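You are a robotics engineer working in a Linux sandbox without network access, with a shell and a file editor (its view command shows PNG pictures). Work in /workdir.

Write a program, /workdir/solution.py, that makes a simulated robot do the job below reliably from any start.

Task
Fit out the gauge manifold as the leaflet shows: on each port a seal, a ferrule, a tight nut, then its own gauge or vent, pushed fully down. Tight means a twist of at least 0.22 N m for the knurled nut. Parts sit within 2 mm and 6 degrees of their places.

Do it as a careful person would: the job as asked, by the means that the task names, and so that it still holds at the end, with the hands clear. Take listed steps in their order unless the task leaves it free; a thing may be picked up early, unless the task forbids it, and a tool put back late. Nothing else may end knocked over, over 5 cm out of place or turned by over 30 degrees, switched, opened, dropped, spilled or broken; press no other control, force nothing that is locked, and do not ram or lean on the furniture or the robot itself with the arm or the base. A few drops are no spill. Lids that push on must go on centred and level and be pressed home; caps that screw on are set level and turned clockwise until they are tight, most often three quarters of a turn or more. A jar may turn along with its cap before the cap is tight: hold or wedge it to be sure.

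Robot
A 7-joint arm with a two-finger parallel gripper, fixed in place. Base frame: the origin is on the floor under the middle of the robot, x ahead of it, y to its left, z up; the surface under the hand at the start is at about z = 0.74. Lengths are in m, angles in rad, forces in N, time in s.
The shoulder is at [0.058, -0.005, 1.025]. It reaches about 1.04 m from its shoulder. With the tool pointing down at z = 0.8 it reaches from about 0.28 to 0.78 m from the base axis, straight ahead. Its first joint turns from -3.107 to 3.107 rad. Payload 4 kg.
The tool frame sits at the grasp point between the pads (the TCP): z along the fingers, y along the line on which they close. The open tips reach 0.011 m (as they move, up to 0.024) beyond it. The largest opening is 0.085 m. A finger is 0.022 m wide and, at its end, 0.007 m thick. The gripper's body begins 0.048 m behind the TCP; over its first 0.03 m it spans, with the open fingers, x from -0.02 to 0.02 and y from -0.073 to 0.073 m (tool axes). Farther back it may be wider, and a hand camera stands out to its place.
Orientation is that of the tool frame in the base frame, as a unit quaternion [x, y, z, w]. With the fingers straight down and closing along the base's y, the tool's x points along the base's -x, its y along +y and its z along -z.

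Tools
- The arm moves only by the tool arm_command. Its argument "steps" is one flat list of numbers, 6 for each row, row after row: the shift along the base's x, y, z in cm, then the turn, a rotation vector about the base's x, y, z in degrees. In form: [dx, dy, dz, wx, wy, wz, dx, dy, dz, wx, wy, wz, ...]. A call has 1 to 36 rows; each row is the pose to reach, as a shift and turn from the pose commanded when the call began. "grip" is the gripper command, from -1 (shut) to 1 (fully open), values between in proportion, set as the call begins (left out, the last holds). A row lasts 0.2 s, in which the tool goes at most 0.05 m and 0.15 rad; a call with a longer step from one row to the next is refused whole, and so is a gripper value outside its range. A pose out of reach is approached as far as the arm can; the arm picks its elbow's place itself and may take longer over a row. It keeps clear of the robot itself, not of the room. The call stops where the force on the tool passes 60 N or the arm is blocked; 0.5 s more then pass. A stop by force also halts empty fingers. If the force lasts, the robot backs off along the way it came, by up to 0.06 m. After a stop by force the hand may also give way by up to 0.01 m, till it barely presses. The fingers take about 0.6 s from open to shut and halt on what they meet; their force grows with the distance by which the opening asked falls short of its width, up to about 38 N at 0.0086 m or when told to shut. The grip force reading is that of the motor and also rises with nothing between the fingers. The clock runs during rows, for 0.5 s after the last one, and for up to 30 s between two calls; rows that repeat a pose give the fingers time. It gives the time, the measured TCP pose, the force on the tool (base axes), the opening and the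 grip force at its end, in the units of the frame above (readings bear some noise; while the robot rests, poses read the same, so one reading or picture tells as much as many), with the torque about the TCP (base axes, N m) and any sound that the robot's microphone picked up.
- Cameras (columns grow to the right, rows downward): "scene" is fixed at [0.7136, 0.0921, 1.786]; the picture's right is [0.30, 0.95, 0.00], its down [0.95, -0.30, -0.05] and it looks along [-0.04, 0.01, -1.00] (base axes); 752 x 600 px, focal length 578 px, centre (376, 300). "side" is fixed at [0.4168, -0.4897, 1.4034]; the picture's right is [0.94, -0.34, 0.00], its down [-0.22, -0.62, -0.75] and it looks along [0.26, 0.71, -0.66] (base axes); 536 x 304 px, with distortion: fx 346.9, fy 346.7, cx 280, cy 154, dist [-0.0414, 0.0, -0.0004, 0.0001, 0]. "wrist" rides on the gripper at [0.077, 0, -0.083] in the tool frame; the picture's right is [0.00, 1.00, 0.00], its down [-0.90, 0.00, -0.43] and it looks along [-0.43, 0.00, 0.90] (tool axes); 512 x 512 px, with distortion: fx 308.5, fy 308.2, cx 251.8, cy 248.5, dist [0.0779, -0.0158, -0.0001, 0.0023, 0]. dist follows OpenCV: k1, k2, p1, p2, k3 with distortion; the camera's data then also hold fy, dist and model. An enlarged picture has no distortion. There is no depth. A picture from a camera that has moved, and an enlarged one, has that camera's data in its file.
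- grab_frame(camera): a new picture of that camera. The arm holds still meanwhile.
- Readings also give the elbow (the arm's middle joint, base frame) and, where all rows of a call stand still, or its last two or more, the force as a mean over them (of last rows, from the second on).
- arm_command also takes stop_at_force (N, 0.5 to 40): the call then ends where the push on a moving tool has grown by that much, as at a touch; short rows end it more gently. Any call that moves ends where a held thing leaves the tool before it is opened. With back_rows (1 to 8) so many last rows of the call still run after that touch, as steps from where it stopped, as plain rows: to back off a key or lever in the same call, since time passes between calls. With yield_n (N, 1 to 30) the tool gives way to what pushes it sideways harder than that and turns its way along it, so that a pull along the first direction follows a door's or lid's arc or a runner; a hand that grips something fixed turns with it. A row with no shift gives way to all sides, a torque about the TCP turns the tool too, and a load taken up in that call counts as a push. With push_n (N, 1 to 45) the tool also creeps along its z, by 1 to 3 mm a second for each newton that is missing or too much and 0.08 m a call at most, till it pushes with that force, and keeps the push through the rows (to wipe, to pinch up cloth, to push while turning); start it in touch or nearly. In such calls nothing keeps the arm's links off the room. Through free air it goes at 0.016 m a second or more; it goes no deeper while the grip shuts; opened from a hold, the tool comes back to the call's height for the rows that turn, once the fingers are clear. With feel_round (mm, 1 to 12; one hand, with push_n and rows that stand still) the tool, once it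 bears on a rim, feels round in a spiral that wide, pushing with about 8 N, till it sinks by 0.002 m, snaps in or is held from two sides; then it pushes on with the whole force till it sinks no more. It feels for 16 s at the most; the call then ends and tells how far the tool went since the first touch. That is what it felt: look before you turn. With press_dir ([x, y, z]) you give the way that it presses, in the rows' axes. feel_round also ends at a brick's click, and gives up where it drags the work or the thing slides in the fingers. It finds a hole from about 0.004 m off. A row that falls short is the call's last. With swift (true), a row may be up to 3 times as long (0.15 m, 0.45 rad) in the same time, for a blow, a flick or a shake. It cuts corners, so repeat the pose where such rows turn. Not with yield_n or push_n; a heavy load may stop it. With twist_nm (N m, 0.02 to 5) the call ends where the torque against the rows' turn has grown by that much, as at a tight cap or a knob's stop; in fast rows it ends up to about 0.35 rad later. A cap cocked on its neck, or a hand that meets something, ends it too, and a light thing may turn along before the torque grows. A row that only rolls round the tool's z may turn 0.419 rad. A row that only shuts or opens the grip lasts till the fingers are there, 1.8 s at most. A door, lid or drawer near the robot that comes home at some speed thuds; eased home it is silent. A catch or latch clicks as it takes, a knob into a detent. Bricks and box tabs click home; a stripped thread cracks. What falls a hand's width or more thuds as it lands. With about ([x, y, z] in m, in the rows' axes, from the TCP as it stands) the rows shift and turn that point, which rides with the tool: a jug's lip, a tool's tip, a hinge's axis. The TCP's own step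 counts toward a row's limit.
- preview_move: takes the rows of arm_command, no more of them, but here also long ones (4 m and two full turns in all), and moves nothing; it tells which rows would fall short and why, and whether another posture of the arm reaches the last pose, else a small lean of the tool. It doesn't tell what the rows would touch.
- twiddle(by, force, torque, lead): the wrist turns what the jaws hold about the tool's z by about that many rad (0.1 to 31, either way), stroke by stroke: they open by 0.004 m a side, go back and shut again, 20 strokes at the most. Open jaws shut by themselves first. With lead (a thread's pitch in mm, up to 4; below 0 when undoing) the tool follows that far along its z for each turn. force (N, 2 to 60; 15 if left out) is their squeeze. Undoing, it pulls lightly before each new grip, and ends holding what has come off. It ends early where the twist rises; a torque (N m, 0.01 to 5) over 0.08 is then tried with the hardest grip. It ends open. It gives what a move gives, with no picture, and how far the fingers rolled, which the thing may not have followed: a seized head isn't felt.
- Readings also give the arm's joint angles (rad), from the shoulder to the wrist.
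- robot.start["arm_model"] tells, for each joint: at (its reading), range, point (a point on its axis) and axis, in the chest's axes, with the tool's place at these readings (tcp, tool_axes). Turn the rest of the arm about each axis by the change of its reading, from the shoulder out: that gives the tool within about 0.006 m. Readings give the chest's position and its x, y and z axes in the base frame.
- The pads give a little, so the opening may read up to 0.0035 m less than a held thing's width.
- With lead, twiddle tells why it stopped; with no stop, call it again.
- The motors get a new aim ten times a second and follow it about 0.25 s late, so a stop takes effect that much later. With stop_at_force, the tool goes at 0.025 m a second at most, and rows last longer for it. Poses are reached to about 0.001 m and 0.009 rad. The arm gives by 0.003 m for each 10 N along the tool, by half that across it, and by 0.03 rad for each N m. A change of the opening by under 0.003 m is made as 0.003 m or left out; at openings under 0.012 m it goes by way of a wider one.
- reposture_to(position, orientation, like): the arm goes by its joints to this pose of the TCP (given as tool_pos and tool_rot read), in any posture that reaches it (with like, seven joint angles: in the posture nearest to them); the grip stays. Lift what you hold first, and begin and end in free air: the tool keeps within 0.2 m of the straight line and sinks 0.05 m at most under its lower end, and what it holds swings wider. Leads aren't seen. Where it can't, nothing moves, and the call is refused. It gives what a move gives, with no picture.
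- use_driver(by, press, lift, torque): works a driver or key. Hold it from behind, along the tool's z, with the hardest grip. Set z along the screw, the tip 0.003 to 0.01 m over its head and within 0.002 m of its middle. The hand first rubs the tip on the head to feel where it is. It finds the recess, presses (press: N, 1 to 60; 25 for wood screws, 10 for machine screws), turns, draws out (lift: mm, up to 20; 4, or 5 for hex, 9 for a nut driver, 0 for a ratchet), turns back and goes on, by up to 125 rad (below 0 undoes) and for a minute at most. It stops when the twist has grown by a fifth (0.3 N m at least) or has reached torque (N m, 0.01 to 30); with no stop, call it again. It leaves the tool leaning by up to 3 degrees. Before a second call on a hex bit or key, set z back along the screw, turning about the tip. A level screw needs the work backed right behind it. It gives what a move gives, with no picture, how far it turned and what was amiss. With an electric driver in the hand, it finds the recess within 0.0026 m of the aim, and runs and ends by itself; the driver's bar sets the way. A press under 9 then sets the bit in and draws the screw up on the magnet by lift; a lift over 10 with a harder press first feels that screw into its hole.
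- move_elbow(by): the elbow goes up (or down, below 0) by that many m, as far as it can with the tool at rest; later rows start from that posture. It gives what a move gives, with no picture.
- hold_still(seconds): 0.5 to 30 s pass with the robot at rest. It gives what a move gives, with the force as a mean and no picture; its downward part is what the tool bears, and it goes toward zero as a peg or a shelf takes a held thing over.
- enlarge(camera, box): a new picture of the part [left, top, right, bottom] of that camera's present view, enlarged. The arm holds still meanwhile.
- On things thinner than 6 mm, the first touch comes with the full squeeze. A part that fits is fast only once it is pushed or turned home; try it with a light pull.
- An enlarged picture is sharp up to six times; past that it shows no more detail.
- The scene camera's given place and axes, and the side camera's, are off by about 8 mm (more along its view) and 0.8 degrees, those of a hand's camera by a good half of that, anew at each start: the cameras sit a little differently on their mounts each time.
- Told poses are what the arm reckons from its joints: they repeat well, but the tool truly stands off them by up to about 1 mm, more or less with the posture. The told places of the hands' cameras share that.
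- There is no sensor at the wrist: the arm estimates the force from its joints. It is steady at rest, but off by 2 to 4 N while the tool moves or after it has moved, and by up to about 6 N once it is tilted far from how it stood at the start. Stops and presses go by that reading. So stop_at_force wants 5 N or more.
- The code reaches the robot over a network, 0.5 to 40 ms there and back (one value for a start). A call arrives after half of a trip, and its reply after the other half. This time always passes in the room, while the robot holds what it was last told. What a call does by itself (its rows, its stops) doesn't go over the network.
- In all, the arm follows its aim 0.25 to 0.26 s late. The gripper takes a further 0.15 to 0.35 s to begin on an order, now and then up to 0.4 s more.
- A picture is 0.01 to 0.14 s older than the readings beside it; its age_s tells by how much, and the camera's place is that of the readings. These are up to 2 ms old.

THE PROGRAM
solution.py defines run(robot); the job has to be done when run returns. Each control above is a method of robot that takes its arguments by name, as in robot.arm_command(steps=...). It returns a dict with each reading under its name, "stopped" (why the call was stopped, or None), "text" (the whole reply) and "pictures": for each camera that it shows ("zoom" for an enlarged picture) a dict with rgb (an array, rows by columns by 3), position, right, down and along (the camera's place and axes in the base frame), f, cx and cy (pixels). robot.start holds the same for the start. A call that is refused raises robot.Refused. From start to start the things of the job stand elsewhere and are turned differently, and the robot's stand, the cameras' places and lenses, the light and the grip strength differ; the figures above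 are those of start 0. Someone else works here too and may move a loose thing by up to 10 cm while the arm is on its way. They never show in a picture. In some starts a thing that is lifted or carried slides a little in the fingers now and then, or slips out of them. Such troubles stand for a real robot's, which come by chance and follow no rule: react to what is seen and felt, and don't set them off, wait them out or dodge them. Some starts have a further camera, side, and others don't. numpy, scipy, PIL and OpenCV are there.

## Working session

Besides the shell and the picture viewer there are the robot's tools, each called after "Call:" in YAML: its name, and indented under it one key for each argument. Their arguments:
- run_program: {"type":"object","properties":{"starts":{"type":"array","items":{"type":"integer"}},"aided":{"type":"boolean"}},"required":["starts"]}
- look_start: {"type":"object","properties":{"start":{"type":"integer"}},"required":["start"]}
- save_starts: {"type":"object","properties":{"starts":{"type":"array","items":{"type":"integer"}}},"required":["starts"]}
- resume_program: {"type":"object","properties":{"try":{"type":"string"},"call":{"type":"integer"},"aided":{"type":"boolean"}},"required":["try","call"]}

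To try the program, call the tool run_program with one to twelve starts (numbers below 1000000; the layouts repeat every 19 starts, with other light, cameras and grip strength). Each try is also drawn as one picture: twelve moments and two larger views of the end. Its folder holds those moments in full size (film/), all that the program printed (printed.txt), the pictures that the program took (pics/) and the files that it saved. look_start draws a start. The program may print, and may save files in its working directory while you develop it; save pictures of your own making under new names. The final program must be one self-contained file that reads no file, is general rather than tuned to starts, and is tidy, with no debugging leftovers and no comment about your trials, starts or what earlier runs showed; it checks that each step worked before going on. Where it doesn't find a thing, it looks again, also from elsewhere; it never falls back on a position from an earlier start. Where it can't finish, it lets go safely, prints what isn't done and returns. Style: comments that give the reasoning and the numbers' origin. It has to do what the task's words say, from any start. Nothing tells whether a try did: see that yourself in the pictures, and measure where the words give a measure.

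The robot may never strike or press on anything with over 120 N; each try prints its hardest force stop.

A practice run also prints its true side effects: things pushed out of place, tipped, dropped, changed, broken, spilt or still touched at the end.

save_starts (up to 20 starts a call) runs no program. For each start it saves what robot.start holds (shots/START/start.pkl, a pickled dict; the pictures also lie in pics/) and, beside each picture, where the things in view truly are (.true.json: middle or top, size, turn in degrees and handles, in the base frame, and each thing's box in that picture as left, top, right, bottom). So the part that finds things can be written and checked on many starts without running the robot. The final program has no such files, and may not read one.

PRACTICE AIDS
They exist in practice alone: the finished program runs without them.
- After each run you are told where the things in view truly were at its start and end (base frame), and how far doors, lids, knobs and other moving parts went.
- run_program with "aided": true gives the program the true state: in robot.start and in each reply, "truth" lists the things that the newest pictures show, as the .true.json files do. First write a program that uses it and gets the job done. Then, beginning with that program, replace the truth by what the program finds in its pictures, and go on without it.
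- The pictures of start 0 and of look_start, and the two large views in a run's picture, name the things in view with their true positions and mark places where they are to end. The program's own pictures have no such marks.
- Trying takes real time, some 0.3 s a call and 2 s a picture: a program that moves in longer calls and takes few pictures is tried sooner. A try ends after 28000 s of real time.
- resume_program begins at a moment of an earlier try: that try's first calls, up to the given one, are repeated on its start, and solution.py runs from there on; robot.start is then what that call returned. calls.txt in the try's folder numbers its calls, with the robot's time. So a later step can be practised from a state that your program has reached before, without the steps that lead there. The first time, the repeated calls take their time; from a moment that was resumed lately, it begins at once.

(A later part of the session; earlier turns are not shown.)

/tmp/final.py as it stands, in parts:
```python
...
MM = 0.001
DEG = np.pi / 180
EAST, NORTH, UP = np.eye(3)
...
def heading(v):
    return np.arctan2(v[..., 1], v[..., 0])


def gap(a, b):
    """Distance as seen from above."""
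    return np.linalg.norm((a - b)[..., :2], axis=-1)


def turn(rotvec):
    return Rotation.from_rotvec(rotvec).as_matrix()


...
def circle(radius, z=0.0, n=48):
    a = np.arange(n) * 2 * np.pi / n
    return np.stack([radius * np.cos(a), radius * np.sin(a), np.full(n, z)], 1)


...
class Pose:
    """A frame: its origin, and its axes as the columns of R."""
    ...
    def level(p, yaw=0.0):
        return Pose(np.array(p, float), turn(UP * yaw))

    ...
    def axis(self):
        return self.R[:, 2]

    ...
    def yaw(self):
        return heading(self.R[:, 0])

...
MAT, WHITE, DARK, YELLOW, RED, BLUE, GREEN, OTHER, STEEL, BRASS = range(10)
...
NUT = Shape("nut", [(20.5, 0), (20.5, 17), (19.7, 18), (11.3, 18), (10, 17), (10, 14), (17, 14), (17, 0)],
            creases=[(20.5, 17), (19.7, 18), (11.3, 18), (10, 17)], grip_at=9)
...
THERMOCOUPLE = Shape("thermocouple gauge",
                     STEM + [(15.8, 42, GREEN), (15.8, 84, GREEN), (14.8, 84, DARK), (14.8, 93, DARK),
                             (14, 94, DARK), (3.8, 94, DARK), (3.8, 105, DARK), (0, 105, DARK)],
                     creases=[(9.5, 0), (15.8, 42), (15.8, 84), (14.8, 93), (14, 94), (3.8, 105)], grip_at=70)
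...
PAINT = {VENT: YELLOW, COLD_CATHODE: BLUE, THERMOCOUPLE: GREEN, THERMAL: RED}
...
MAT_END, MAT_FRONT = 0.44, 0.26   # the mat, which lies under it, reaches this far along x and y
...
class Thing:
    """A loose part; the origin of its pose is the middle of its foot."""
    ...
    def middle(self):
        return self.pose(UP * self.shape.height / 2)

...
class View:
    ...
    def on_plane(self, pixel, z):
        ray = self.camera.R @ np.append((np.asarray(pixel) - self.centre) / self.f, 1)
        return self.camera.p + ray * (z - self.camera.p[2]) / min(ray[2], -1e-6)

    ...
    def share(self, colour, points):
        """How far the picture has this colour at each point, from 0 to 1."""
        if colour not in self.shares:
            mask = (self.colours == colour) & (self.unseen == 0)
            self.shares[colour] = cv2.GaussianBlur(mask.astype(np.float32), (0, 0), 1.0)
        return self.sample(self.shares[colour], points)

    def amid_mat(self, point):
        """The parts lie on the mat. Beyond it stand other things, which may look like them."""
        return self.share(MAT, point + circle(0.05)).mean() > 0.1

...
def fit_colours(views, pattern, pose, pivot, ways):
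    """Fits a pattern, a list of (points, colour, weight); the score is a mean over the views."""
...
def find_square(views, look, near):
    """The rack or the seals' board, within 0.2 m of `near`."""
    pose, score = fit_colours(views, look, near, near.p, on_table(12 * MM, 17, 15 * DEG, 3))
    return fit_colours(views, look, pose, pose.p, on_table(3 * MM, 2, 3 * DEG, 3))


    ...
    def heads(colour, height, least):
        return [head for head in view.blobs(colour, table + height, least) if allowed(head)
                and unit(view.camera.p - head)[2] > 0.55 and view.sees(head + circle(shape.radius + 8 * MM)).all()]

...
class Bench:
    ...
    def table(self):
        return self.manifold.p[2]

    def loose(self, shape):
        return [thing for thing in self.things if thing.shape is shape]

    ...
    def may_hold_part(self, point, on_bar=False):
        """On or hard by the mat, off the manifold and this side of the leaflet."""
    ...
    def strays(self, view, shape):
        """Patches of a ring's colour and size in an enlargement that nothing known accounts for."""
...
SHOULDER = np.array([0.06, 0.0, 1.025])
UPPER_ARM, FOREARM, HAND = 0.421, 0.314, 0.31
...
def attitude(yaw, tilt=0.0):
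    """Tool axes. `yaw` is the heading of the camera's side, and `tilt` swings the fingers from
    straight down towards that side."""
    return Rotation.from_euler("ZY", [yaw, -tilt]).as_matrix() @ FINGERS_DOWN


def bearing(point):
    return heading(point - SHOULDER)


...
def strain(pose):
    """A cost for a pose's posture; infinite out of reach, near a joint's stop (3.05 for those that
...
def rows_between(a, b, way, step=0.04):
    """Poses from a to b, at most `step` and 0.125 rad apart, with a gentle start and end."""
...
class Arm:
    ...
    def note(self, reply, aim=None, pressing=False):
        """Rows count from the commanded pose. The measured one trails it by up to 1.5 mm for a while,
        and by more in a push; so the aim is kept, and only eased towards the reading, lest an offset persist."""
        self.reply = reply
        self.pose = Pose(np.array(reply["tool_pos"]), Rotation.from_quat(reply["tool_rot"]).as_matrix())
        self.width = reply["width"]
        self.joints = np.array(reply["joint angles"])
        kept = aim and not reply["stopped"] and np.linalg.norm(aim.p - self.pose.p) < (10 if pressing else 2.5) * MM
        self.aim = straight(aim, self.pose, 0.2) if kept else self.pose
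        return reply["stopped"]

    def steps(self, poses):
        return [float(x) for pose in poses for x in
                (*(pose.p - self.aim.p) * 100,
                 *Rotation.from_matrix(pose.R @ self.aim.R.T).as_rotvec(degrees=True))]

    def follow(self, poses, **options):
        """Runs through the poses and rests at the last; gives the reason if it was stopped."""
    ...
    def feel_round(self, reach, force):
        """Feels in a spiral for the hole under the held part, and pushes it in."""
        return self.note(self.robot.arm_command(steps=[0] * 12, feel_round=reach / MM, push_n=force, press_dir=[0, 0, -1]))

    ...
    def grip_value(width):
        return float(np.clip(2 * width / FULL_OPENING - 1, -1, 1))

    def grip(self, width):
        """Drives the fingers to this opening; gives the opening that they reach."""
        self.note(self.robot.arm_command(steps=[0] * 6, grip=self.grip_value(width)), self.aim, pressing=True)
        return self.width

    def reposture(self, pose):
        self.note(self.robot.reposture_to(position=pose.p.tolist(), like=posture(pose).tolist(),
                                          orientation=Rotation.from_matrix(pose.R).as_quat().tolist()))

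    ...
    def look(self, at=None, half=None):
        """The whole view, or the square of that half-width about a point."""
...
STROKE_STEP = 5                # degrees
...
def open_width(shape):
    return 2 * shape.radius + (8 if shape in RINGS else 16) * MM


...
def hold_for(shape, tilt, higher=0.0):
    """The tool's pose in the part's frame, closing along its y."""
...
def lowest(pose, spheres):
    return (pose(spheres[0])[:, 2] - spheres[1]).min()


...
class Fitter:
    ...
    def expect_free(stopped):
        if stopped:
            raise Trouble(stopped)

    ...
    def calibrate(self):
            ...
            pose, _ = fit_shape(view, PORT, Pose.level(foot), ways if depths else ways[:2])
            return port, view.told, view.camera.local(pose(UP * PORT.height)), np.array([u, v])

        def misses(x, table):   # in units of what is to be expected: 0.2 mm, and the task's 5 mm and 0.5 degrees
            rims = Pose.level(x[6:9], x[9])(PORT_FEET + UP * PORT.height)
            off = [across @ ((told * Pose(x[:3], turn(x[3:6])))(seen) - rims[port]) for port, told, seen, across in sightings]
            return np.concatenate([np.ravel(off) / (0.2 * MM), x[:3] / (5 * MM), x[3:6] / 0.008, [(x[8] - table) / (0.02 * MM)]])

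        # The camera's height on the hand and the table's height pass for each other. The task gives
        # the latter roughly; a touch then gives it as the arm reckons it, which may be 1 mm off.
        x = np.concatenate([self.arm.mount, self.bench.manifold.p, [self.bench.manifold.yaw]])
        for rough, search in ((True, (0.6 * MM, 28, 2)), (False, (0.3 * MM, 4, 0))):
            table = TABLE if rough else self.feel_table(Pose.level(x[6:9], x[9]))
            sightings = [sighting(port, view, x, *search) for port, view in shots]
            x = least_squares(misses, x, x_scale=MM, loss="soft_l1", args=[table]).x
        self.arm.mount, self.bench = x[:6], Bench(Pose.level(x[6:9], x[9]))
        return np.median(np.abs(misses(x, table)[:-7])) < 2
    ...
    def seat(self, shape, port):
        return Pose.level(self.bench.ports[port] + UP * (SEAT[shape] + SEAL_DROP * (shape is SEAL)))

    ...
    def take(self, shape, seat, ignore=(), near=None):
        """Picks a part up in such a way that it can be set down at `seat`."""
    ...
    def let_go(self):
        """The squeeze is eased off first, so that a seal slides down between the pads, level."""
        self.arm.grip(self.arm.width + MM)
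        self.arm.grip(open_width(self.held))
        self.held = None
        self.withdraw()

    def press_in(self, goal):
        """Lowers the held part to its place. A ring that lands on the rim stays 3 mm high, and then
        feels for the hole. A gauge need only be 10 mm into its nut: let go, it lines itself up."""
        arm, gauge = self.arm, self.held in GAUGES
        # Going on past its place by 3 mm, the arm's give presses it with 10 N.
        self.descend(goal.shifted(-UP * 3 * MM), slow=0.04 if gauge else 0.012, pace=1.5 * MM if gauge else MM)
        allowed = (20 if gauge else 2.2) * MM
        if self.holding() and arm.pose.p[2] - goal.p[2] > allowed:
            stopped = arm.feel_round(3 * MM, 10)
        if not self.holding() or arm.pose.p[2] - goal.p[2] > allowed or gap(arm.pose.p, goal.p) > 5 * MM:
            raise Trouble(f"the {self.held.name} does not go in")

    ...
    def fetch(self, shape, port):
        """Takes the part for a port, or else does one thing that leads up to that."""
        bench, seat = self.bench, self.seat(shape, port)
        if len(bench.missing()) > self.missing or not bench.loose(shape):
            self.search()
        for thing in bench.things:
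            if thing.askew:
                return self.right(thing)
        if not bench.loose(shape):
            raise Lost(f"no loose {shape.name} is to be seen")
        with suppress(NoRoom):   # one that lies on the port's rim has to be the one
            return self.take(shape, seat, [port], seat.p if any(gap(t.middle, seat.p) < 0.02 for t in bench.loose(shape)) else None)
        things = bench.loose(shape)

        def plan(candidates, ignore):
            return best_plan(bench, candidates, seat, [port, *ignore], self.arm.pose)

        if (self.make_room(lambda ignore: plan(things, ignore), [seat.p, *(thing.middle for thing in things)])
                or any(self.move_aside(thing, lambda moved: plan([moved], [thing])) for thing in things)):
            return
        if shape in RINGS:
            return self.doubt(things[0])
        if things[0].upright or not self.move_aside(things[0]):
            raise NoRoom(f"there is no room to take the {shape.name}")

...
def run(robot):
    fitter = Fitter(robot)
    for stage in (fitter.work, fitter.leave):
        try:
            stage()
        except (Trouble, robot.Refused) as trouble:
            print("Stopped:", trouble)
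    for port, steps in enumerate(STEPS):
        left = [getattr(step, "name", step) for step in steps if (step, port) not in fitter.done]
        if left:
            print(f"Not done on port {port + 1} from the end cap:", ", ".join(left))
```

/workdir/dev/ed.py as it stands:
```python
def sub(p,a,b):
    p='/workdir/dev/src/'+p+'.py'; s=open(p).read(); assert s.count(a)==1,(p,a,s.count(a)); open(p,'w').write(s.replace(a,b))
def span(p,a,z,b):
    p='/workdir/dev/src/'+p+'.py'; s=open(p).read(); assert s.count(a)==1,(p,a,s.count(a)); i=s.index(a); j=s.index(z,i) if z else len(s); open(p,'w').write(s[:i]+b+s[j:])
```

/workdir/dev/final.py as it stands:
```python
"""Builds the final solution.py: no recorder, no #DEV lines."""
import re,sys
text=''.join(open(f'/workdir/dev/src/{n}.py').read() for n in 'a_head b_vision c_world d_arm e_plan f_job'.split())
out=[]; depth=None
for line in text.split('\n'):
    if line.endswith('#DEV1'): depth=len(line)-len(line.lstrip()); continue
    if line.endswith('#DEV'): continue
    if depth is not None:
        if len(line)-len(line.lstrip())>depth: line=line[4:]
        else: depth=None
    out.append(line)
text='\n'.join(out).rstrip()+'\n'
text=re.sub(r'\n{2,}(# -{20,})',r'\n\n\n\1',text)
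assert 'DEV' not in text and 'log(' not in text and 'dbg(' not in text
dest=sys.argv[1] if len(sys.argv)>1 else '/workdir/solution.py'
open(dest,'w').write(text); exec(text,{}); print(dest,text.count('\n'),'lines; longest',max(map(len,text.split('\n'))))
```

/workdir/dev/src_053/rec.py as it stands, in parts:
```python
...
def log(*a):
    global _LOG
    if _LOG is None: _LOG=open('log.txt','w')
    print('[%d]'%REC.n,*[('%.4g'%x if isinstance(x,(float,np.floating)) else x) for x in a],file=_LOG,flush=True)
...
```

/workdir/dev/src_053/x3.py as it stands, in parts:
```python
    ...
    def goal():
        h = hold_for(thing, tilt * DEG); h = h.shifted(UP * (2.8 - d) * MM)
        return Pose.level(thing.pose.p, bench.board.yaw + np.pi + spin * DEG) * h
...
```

```bash
cd /workdir; python3 - <<'E'
import sys; sys.path.insert(0,'dev')
from ed import *
sub('f_job','''        """The squeeze is eased off first, so that a seal slides down between the pads, level."""
        self.arm.grip(self.arm.width + MM)
''','''        """The squeeze is eased off first, so that a seal slides down between the pads, level.
        The gripper makes a step of under 3 mm only by way of a wider opening."""
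        self.arm.grip(self.arm.width + 3.5 * MM)
''')
sub('f_job','''            stopped = arm.feel_round(3 * MM, 10)
            log('feel', (arm.pose.p - goal.p) * 1000, stopped) #DEV
''','''            arm.feel_round(3 * MM, 10)
            log('feel', (arm.pose.p - goal.p) * 1000, arm.reply['stopped']) #DEV
''')
sub('d_arm','''        self.reply = reply
''','''        self.reply = reply #DEV
''')
E
cat > dev/unused.py <<'E'
import ast,sys,re,collections
src=open(sys.argv[1]).read(); tree=ast.parse(src)
loads=collections.Counter(); 
for n in ast.walk(tree):
    if isinstance(n,ast.Name) and isinstance(n.ctx,ast.Load): loads[n.id]+=1
    if isinstance(n,ast.Attribute) and isinstance(n.ctx,ast.Load): loads[n.attr]+=1
for n in ast.walk(tree):
    if isinstance(n,(ast.FunctionDef,ast.ClassDef)) and not loads[n.name] and not n.name.startswith('__'): print('unused def',n.name)
    if isinstance(n,ast.Attribute) and isinstance(n.ctx,ast.Store) and not loads[n.attr]: print('unused attr',n.attr,n.lineno)
    if isinstance(n,(ast.Import,ast.ImportFrom)):
        for a in n.names:
            if not loads[a.asname or a.name]: print('unused import',a.name)
    if isinstance(n,ast.AnnAssign) and not loads[n.target.id]: print('unused field',n.target.id)
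    if isinstance(n,ast.FunctionDef):
        st={m.id for m in ast.walk(n) if isinstance(m,ast.Name) and isinstance(m.ctx,ast.Store)}|{a.arg for a in n.args.args}
        ld={m.id for m in ast.walk(n) if isinstance(m,ast.Name) and isinstance(m.ctx,ast.Load)}
        for x in st-ld-{'_','self'}: print('unused local',n.name,x)
for n in tree.body:
    if isinstance(n,ast.Assign):
        for m in ast.walk(n):
            if isinstance(m,ast.Name) and isinstance(m.ctx,ast.Store) and not loads[m.id]: print('unused global',m.id)
import builtins
defined=set(dir(builtins))|{m.id for m in ast.walk(tree) if isinstance(m,ast.Name) and isinstance(m.ctx,ast.Store)}|{m.name for m in ast.walk(tree) if isinstance(m,(ast.FunctionDef,ast.ClassDef,ast.ExceptHandler))}|{m.arg for m in ast.walk(tree) if isinstance(m,ast.arg)}|{(a.asname or a.name) for m in ast.walk(tree) if isinstance(m,(ast.Import,ast.ImportFrom)) for a in m.names}
for n in ast.walk(tree):
    if isinstance(n,ast.Name) and n.id not in defined: print('undefined',n.id,n.lineno)
E
python3 dev/final.py /tmp/final.py; python3 dev/unused.py /tmp/final.py; awk 'length>125 {print FILENAME":"FNR": "length}' /tmp/final.py | wc -l; grep -n "reply" /tmp/final.py
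```

```text
/tmp/final.py 1904 lines; longest 136
unused local find_square score
unused def run
16
978:    def note(self, reply, aim=None, pressing=False):
981:        self.pose = Pose(np.array(reply["tool_pos"]), Rotation.from_quat(reply["tool_rot"]).as_matrix())
982:        self.width = reply["width"]
983:        self.joints = np.array(reply["joint angles"])
984:        kept = aim and not reply["stopped"] and np.linalg.norm(aim.p - self.pose.p) < (10 if pressing else 2.5) * MM
986:        return reply["stopped"]
1025:        reply = self.robot.enlarge(camera="wrist", box=[left, top, left + int(2 * size), top + int(2 * size)])
1026:        view = View(reply["pictures"]["zoom"], self.mount, self.gain if size < 256 else None)
```

```bash
cd /workdir; awk 'length>120 {print FNR": "$0}' /tmp/final.py
```

```text
539:     return ([(points[::1 + len(points) // 90], colour, np.sqrt(len(points)) / total) for colour, points in faces.items()]
566:             for colour in [PAINT[shape], DARK][:1 + (shape is THERMOCOUPLE)] for head in heads(colour, shape.grip_at, 150e-6)]
725:         if abs(x) > MAT_END + 0.05 or not -0.35 < y < MAT_FRONT + 0.03 or (-0.19 < x < 0.16 and abs(y) < 0.028 and not on_bar):
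810:                 if self.may_hold_part(point) and view.amid_mat(point) and all(gap(point, t.middle) > 0.02 for t in self.things)]
824:             short, long = sorted((view.on_plane(pixel + side, middle[2]) - middle for side in sides), key=np.linalg.norm)
826:             if (abs(wide / shape.radius - 1) < 0.24 and narrow > 0.3 * shape.height and self.may_hold_part(middle, on_bar=True)
827:                     and (shape is not NUT or view.share(MAT, middle + circle(0.03)).mean() > 0.3)):   # much else is grey
828:                 found.append(Thing(shape, Pose.level([*middle[:2], z], heading(long)), askew=True, steep=narrow < 0.8 * wide))
882:     lift = np.arctan2(gap(wrist, 0), wrist[2]) - np.arccos((UPPER_ARM**2 + length**2 - FOREARM**2) / (2 * UPPER_ARM * length))
885:     return np.array([heading(wrist), lift, 0, bend, -heading(M[:, 2]), np.arccos(np.clip(M[2, 2], -1, 1)), heading(M[2])])
998:             stopped = self.note(self.robot.arm_command(steps=self.steps(rows), **options), rows[-1], "stop_at_force" in options)
1004:         return self.note(self.robot.arm_command(steps=[0] * 12, feel_round=reach / MM, push_n=force, press_dir=[0, 0, -1]))
1126:         if goal.axis[2] > -0.25 or abs(goal.R[2, 1]) > 0.1 or lowest(goal, empty) < bench.table - 0.3 * MM or strain(goal) == np.inf:
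1191:         poses = [Pose.level(foot, bearing(foot) + spin) * hold_for(NUT, tilt) for spin in np.arange(120, -121, -STROKE_STEP) * DEG]
1214: CALIBRATION_VIEWS = ((2, 0.33, 0, 25), (2, 0.2, 0, 25), (2, 0.2, 90, 20), (1, 0.2, -90, 20), (1, 0.21, -30, 0), (0, 0.2, 45, 40))
1241:         self.arm.reposture(Pose(np.append(SHOULDER[:2] + 0.45 * turn(UP * azimuth)[:2, 0], 1.1), attitude(azimuth, 25 * DEG)))
1327:             off = [across @ ((told * Pose(x[:3], turn(x[3:6])))(seen) - rims[port]) for port, told, seen, across in sightings]
1328:             return np.concatenate([np.ravel(off) / (0.2 * MM), x[:3] / (5 * MM), x[3:6] / 0.008, [(x[8] - table) / (0.02 * MM)]])
1455:         self.expect_free(arm.follow(rows_between(arm.pose, pick.hover, between) + rows_between(pick.hover, pick.above, straight, 0.025),
1494:         part = Pose(part.p - across * (across @ (part.p - arm.pose.p)), np.array([ahead, across, np.cross(ahead, across)]).T)
1617:         strays = [stray for stray in bench.strays(arm.look(thing.middle, 0.06), shape) if gap(stray.middle, thing.middle) < 0.04]
1792:             return self.take(shape, seat, [port], seat.p if any(gap(t.middle, seat.p) < 0.02 for t in bench.loose(shape)) else None)
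```

```bash
cd /workdir; python3 - <<'E'
import sys; sys.path.insert(0,'dev')
from ed import *
sub('b_vision','''    pose, score = fit_colours(views, look, near, near.p,''','''    pose, _ = fit_colours(views, look, near, near.p,''')
sub('b_vision','''    return ([(points[::1 + len(points) // 90], colour, np.sqrt(len(points)) / total) for colour, points in faces.items()]
''','''    return ([(points[::1 + len(points) // 90], colour, np.sqrt(len(points)) / total)
             for colour, points in faces.items()]
''')
sub('b_vision','''            for colour in [PAINT[shape], DARK][:1 + (shape is THERMOCOUPLE)] for head in heads(colour, shape.grip_at, 150e-6)]
''','''            for colour in ([GREEN, DARK] if shape is THERMOCOUPLE else [PAINT[shape]])   # its top is black
            for head in heads(colour, shape.grip_at, 150e-6)]
''')
sub('c_world','''        if abs(x) > MAT_END + 0.05 or not -0.35 < y < MAT_FRONT + 0.03 or (-0.19 < x < 0.16 and abs(y) < 0.028 and not on_bar):
            return False
''','''        over_bar = -0.19 < x < 0.16 and abs(y) < 0.028
        if abs(x) > MAT_END + 0.05 or not -0.35 < y < MAT_FRONT + 0.03 or (over_bar and not on_bar):
            return False
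''')
sub('c_world','''                if self.may_hold_part(point) and view.amid_mat(point) and all(gap(point, t.middle) > 0.02 for t in self.things)]
''','''                if self.may_hold_part(point) and view.amid_mat(point)
                and all(gap(point, thing.middle) > 0.02 for thing in self.things)]
''')
sub('c_world','''            short, long = sorted((view.on_plane(pixel + side, middle[2]) - middle for side in sides), key=np.linalg.norm)
            narrow, wide = np.linalg.norm([short, long], axis=1)
            if (abs(wide / shape.radius - 1) < 0.24 and narrow > 0.3 * shape.height and self.may_hold_part(middle, on_bar=True)
                    and (shape is not NUT or view.share(MAT, middle + circle(0.03)).mean() > 0.3)):   # much else is grey
                found.append(Thing(shape, Pose.level([*middle[:2], z], heading(long)), askew=True, steep=narrow < 0.8 * wide))
''','''            halves = [view.on_plane(pixel + side, middle[2]) - middle for side in sides]
            short, long = sorted(halves, key=np.linalg.norm)
            narrow, wide = np.linalg.norm([short, long], axis=1)
            right_size = abs(wide / shape.radius - 1) < 0.24 and narrow > 0.3 * shape.height
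            on_mat = shape is not NUT or view.share(MAT, middle + circle(0.03)).mean() > 0.3   # much else is grey
            if right_size and on_mat and self.may_hold_part(middle, on_bar=True):
                pose = Pose.level([*middle[:2], z], heading(long))
                found.append(Thing(shape, pose, askew=True, steep=narrow < 0.8 * wide))
''')
sub('d_arm','''    lift = np.arctan2(gap(wrist, 0), wrist[2]) - np.arccos((UPPER_ARM**2 + length**2 - FOREARM**2) / (2 * UPPER_ARM * length))
''','''    lift = (np.arctan2(gap(wrist, 0), wrist[2])
            - np.arccos((UPPER_ARM**2 + length**2 - FOREARM**2) / (2 * UPPER_ARM * length)))
''')
sub('d_arm','''    return np.array([heading(wrist), lift, 0, bend, -heading(M[:, 2]), np.arccos(np.clip(M[2, 2], -1, 1)), heading(M[2])])
''','''    pitch = np.arccos(np.clip(M[2, 2], -1, 1))
    return np.array([heading(wrist), lift, 0, bend, -heading(M[:, 2]), pitch, heading(M[2])])
''')
sub('d_arm','''            stopped = self.note(self.robot.arm_command(steps=self.steps(rows), **options), rows[-1], "stop_at_force" in options)
''','''            reply = self.robot.arm_command(steps=self.steps(rows), **options)
            stopped = self.note(reply, rows[-1], pressing="stop_at_force" in options)
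''')
sub('d_arm','''        return self.note(self.robot.arm_command(steps=[0] * 12, feel_round=reach / MM, push_n=force, press_dir=[0, 0, -1]))
''','''        self.note(self.robot.arm_command(steps=[0] * 12, feel_round=reach / MM, push_n=force, press_dir=[0, 0, -1]))
''')
sub('e_plan','''        if goal.axis[2] > -0.25 or abs(goal.R[2, 1]) > 0.1 or lowest(goal, empty) < bench.table - 0.3 * MM or strain(goal) == np.inf:
            continue
''','''        # The fingers point downwards, close on a level line and stay off the table.
        if (goal.axis[2] > -0.25 or abs(goal.R[2, 1]) > 0.1 or lowest(goal, empty) < bench.table - 0.3 * MM
                or strain(goal) == np.inf):
            continue
''')
sub('e_plan','''        poses = [Pose.level(foot, bearing(foot) + spin) * hold_for(NUT, tilt) for spin in np.arange(120, -121, -STROKE_STEP) * DEG]
''','''        poses = [Pose.level(foot, bearing(foot) + spin) * hold_for(NUT, tilt)
                 for spin in np.arange(120, -121, -STROKE_STEP) * DEG]
''')
sub('f_job','''CALIBRATION_VIEWS = ((2, 0.33, 0, 25), (2, 0.2, 0, 25), (2, 0.2, 90, 20), (1, 0.2, -90, 20), (1, 0.21, -30, 0), (0, 0.2, 45, 40))
''','''CALIBRATION_VIEWS = ((2, 0.33, 0, 25), (2, 0.2, 0, 25), (2, 0.2, 90, 20), (1, 0.2, -90, 20), (1, 0.21, -30, 0),
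                     (0, 0.2, 45, 40))
''')
sub('f_job','''        self.arm.reposture(Pose(np.append(SHOULDER[:2] + 0.45 * turn(UP * azimuth)[:2, 0], 1.1), attitude(azimuth, 25 * DEG)))
''','''        place = np.append(SHOULDER[:2] + 0.45 * turn(UP * azimuth)[:2, 0], 1.1)
        self.arm.reposture(Pose(place, attitude(azimuth, 25 * DEG)))
''')
sub('f_job','''            off = [across @ ((told * Pose(x[:3], turn(x[3:6])))(seen) - rims[port]) for port, told, seen, across in sightings]
            return np.concatenate([np.ravel(off) / (0.2 * MM), x[:3] / (5 * MM), x[3:6] / 0.008, [(x[8] - table) / (0.02 * MM)]])
''','''            mount = Pose(x[:3], turn(x[3:6]))
            off = [across @ ((told * mount)(seen) - rims[port]) for port, told, seen, across in sightings]
            return np.concatenate([np.ravel(off) / (0.2 * MM), x[:3] / (5 * MM), x[3:6] / 0.008,
                                   [(x[8] - table) / (0.02 * MM)]])
''')
sub('f_job','''        # The camera's height on the hand and the table's height pass for each other.''','''        # The unknowns x are the camera's shift and turn, and the manifold's place and yaw.
        # The camera's height on the hand and the table's height pass for each other.''')
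sub('f_job','''        self.expect_free(arm.follow(rows_between(arm.pose, pick.hover, between) + rows_between(pick.hover, pick.above, straight, 0.025),
                                    grip=arm.grip_value(open_width(shape))))
''','''        rows = rows_between(arm.pose, pick.hover, between) + rows_between(pick.hover, pick.above, straight, 0.025)
        self.expect_free(arm.follow(rows, grip=arm.grip_value(open_width(shape))))
''')
sub('f_job','''        part = Pose(part.p - across * (across @ (part.p - arm.pose.p)), np.array([ahead, across, np.cross(ahead, across)]).T)
''','''        centred = part.p - across * (across @ (part.p - arm.pose.p))
        part = Pose(centred, np.array([ahead, across, np.cross(ahead, across)]).T)
''')
sub('f_job','''        strays = [stray for stray in bench.strays(arm.look(thing.middle, 0.06), shape) if gap(stray.middle, thing.middle) < 0.04]
''','''        strays = [stray for stray in bench.strays(arm.look(thing.middle, 0.06), shape)
                  if gap(stray.middle, thing.middle) < 0.04]
''')
sub('f_job','''        with suppress(NoRoom):   # one that lies on the port's rim has to be the one
            return self.take(shape, seat, [port], seat.p if any(gap(t.middle, seat.p) < 0.02 for t in bench.loose(shape)) else None)
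        things = bench.loose(shape)
''','''        things = bench.loose(shape)
        on_rim = any(gap(thing.middle, seat.p) < 0.02 for thing in things)   # then it has to be that one
        with suppress(NoRoom):
            return self.take(shape, seat, [port], near=seat.p if on_rim else None)
        things = bench.loose(shape)   # the hand has had another look meanwhile
''')
sub('f_job','''        except (Trouble, robot.Refused) as trouble:
            print("Stopped:", trouble)
''','''        except Exception as trouble:   # whatever it is, the hand still has to let go
            print("Stopped:", repr(trouble))
            _tb.print_exc() #DEV
''')
E
python3 dev/final.py /tmp/final.py; python3 dev/unused.py /tmp/final.py; awk 'length>120 {print FNR": "$0}' /tmp/final.py; grep -n "feel_round" /tmp/final.py; grep -n -i -E "start|trial|tried|earlier|run" /tmp/final.py | grep "#\|\"\"\""
```

```text
/tmp/final.py 1926 lines; longest 120
unused def run
1012:    def feel_round(self, reach, force):
1014:        self.note(self.robot.arm_command(steps=[0] * 12, feel_round=reach / MM, push_n=force, press_dir=[0, 0, -1]))
1573:            arm.feel_round(3 * MM, 10)
1730:            self.arm.feel_round(2 * MM, 30)
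117:    """A turned part. Its outline runs up the outside and, for a ring, down the inside, as
127:        # The section on a 0.25 mm raster, shrunk so that no surface hides itself.
143:        """Points on the visible creases and long flanks, and the way the edge runs at each."""
207:RIDGE_Y, RIDGE_TOP = 30 * MM, 15 * MM   # the seals lie on two ridges that run along their board's x
967:    """Poses from a to b, at most `step` and 0.125 rad apart, with a gentle start and end."""
1003:        """Runs through the poses and rests at the last; gives the reason if it was stopped."""
1757:        """The nut runs down by 4.5 mm in four turns. The twist that the arm reads is too noisy to
```

```bash
cd /workdir; cp -r dev/src dev/src_055; python3 dev/final.py
```

```text
/workdir/solution.py 1926 lines; longest 120
```

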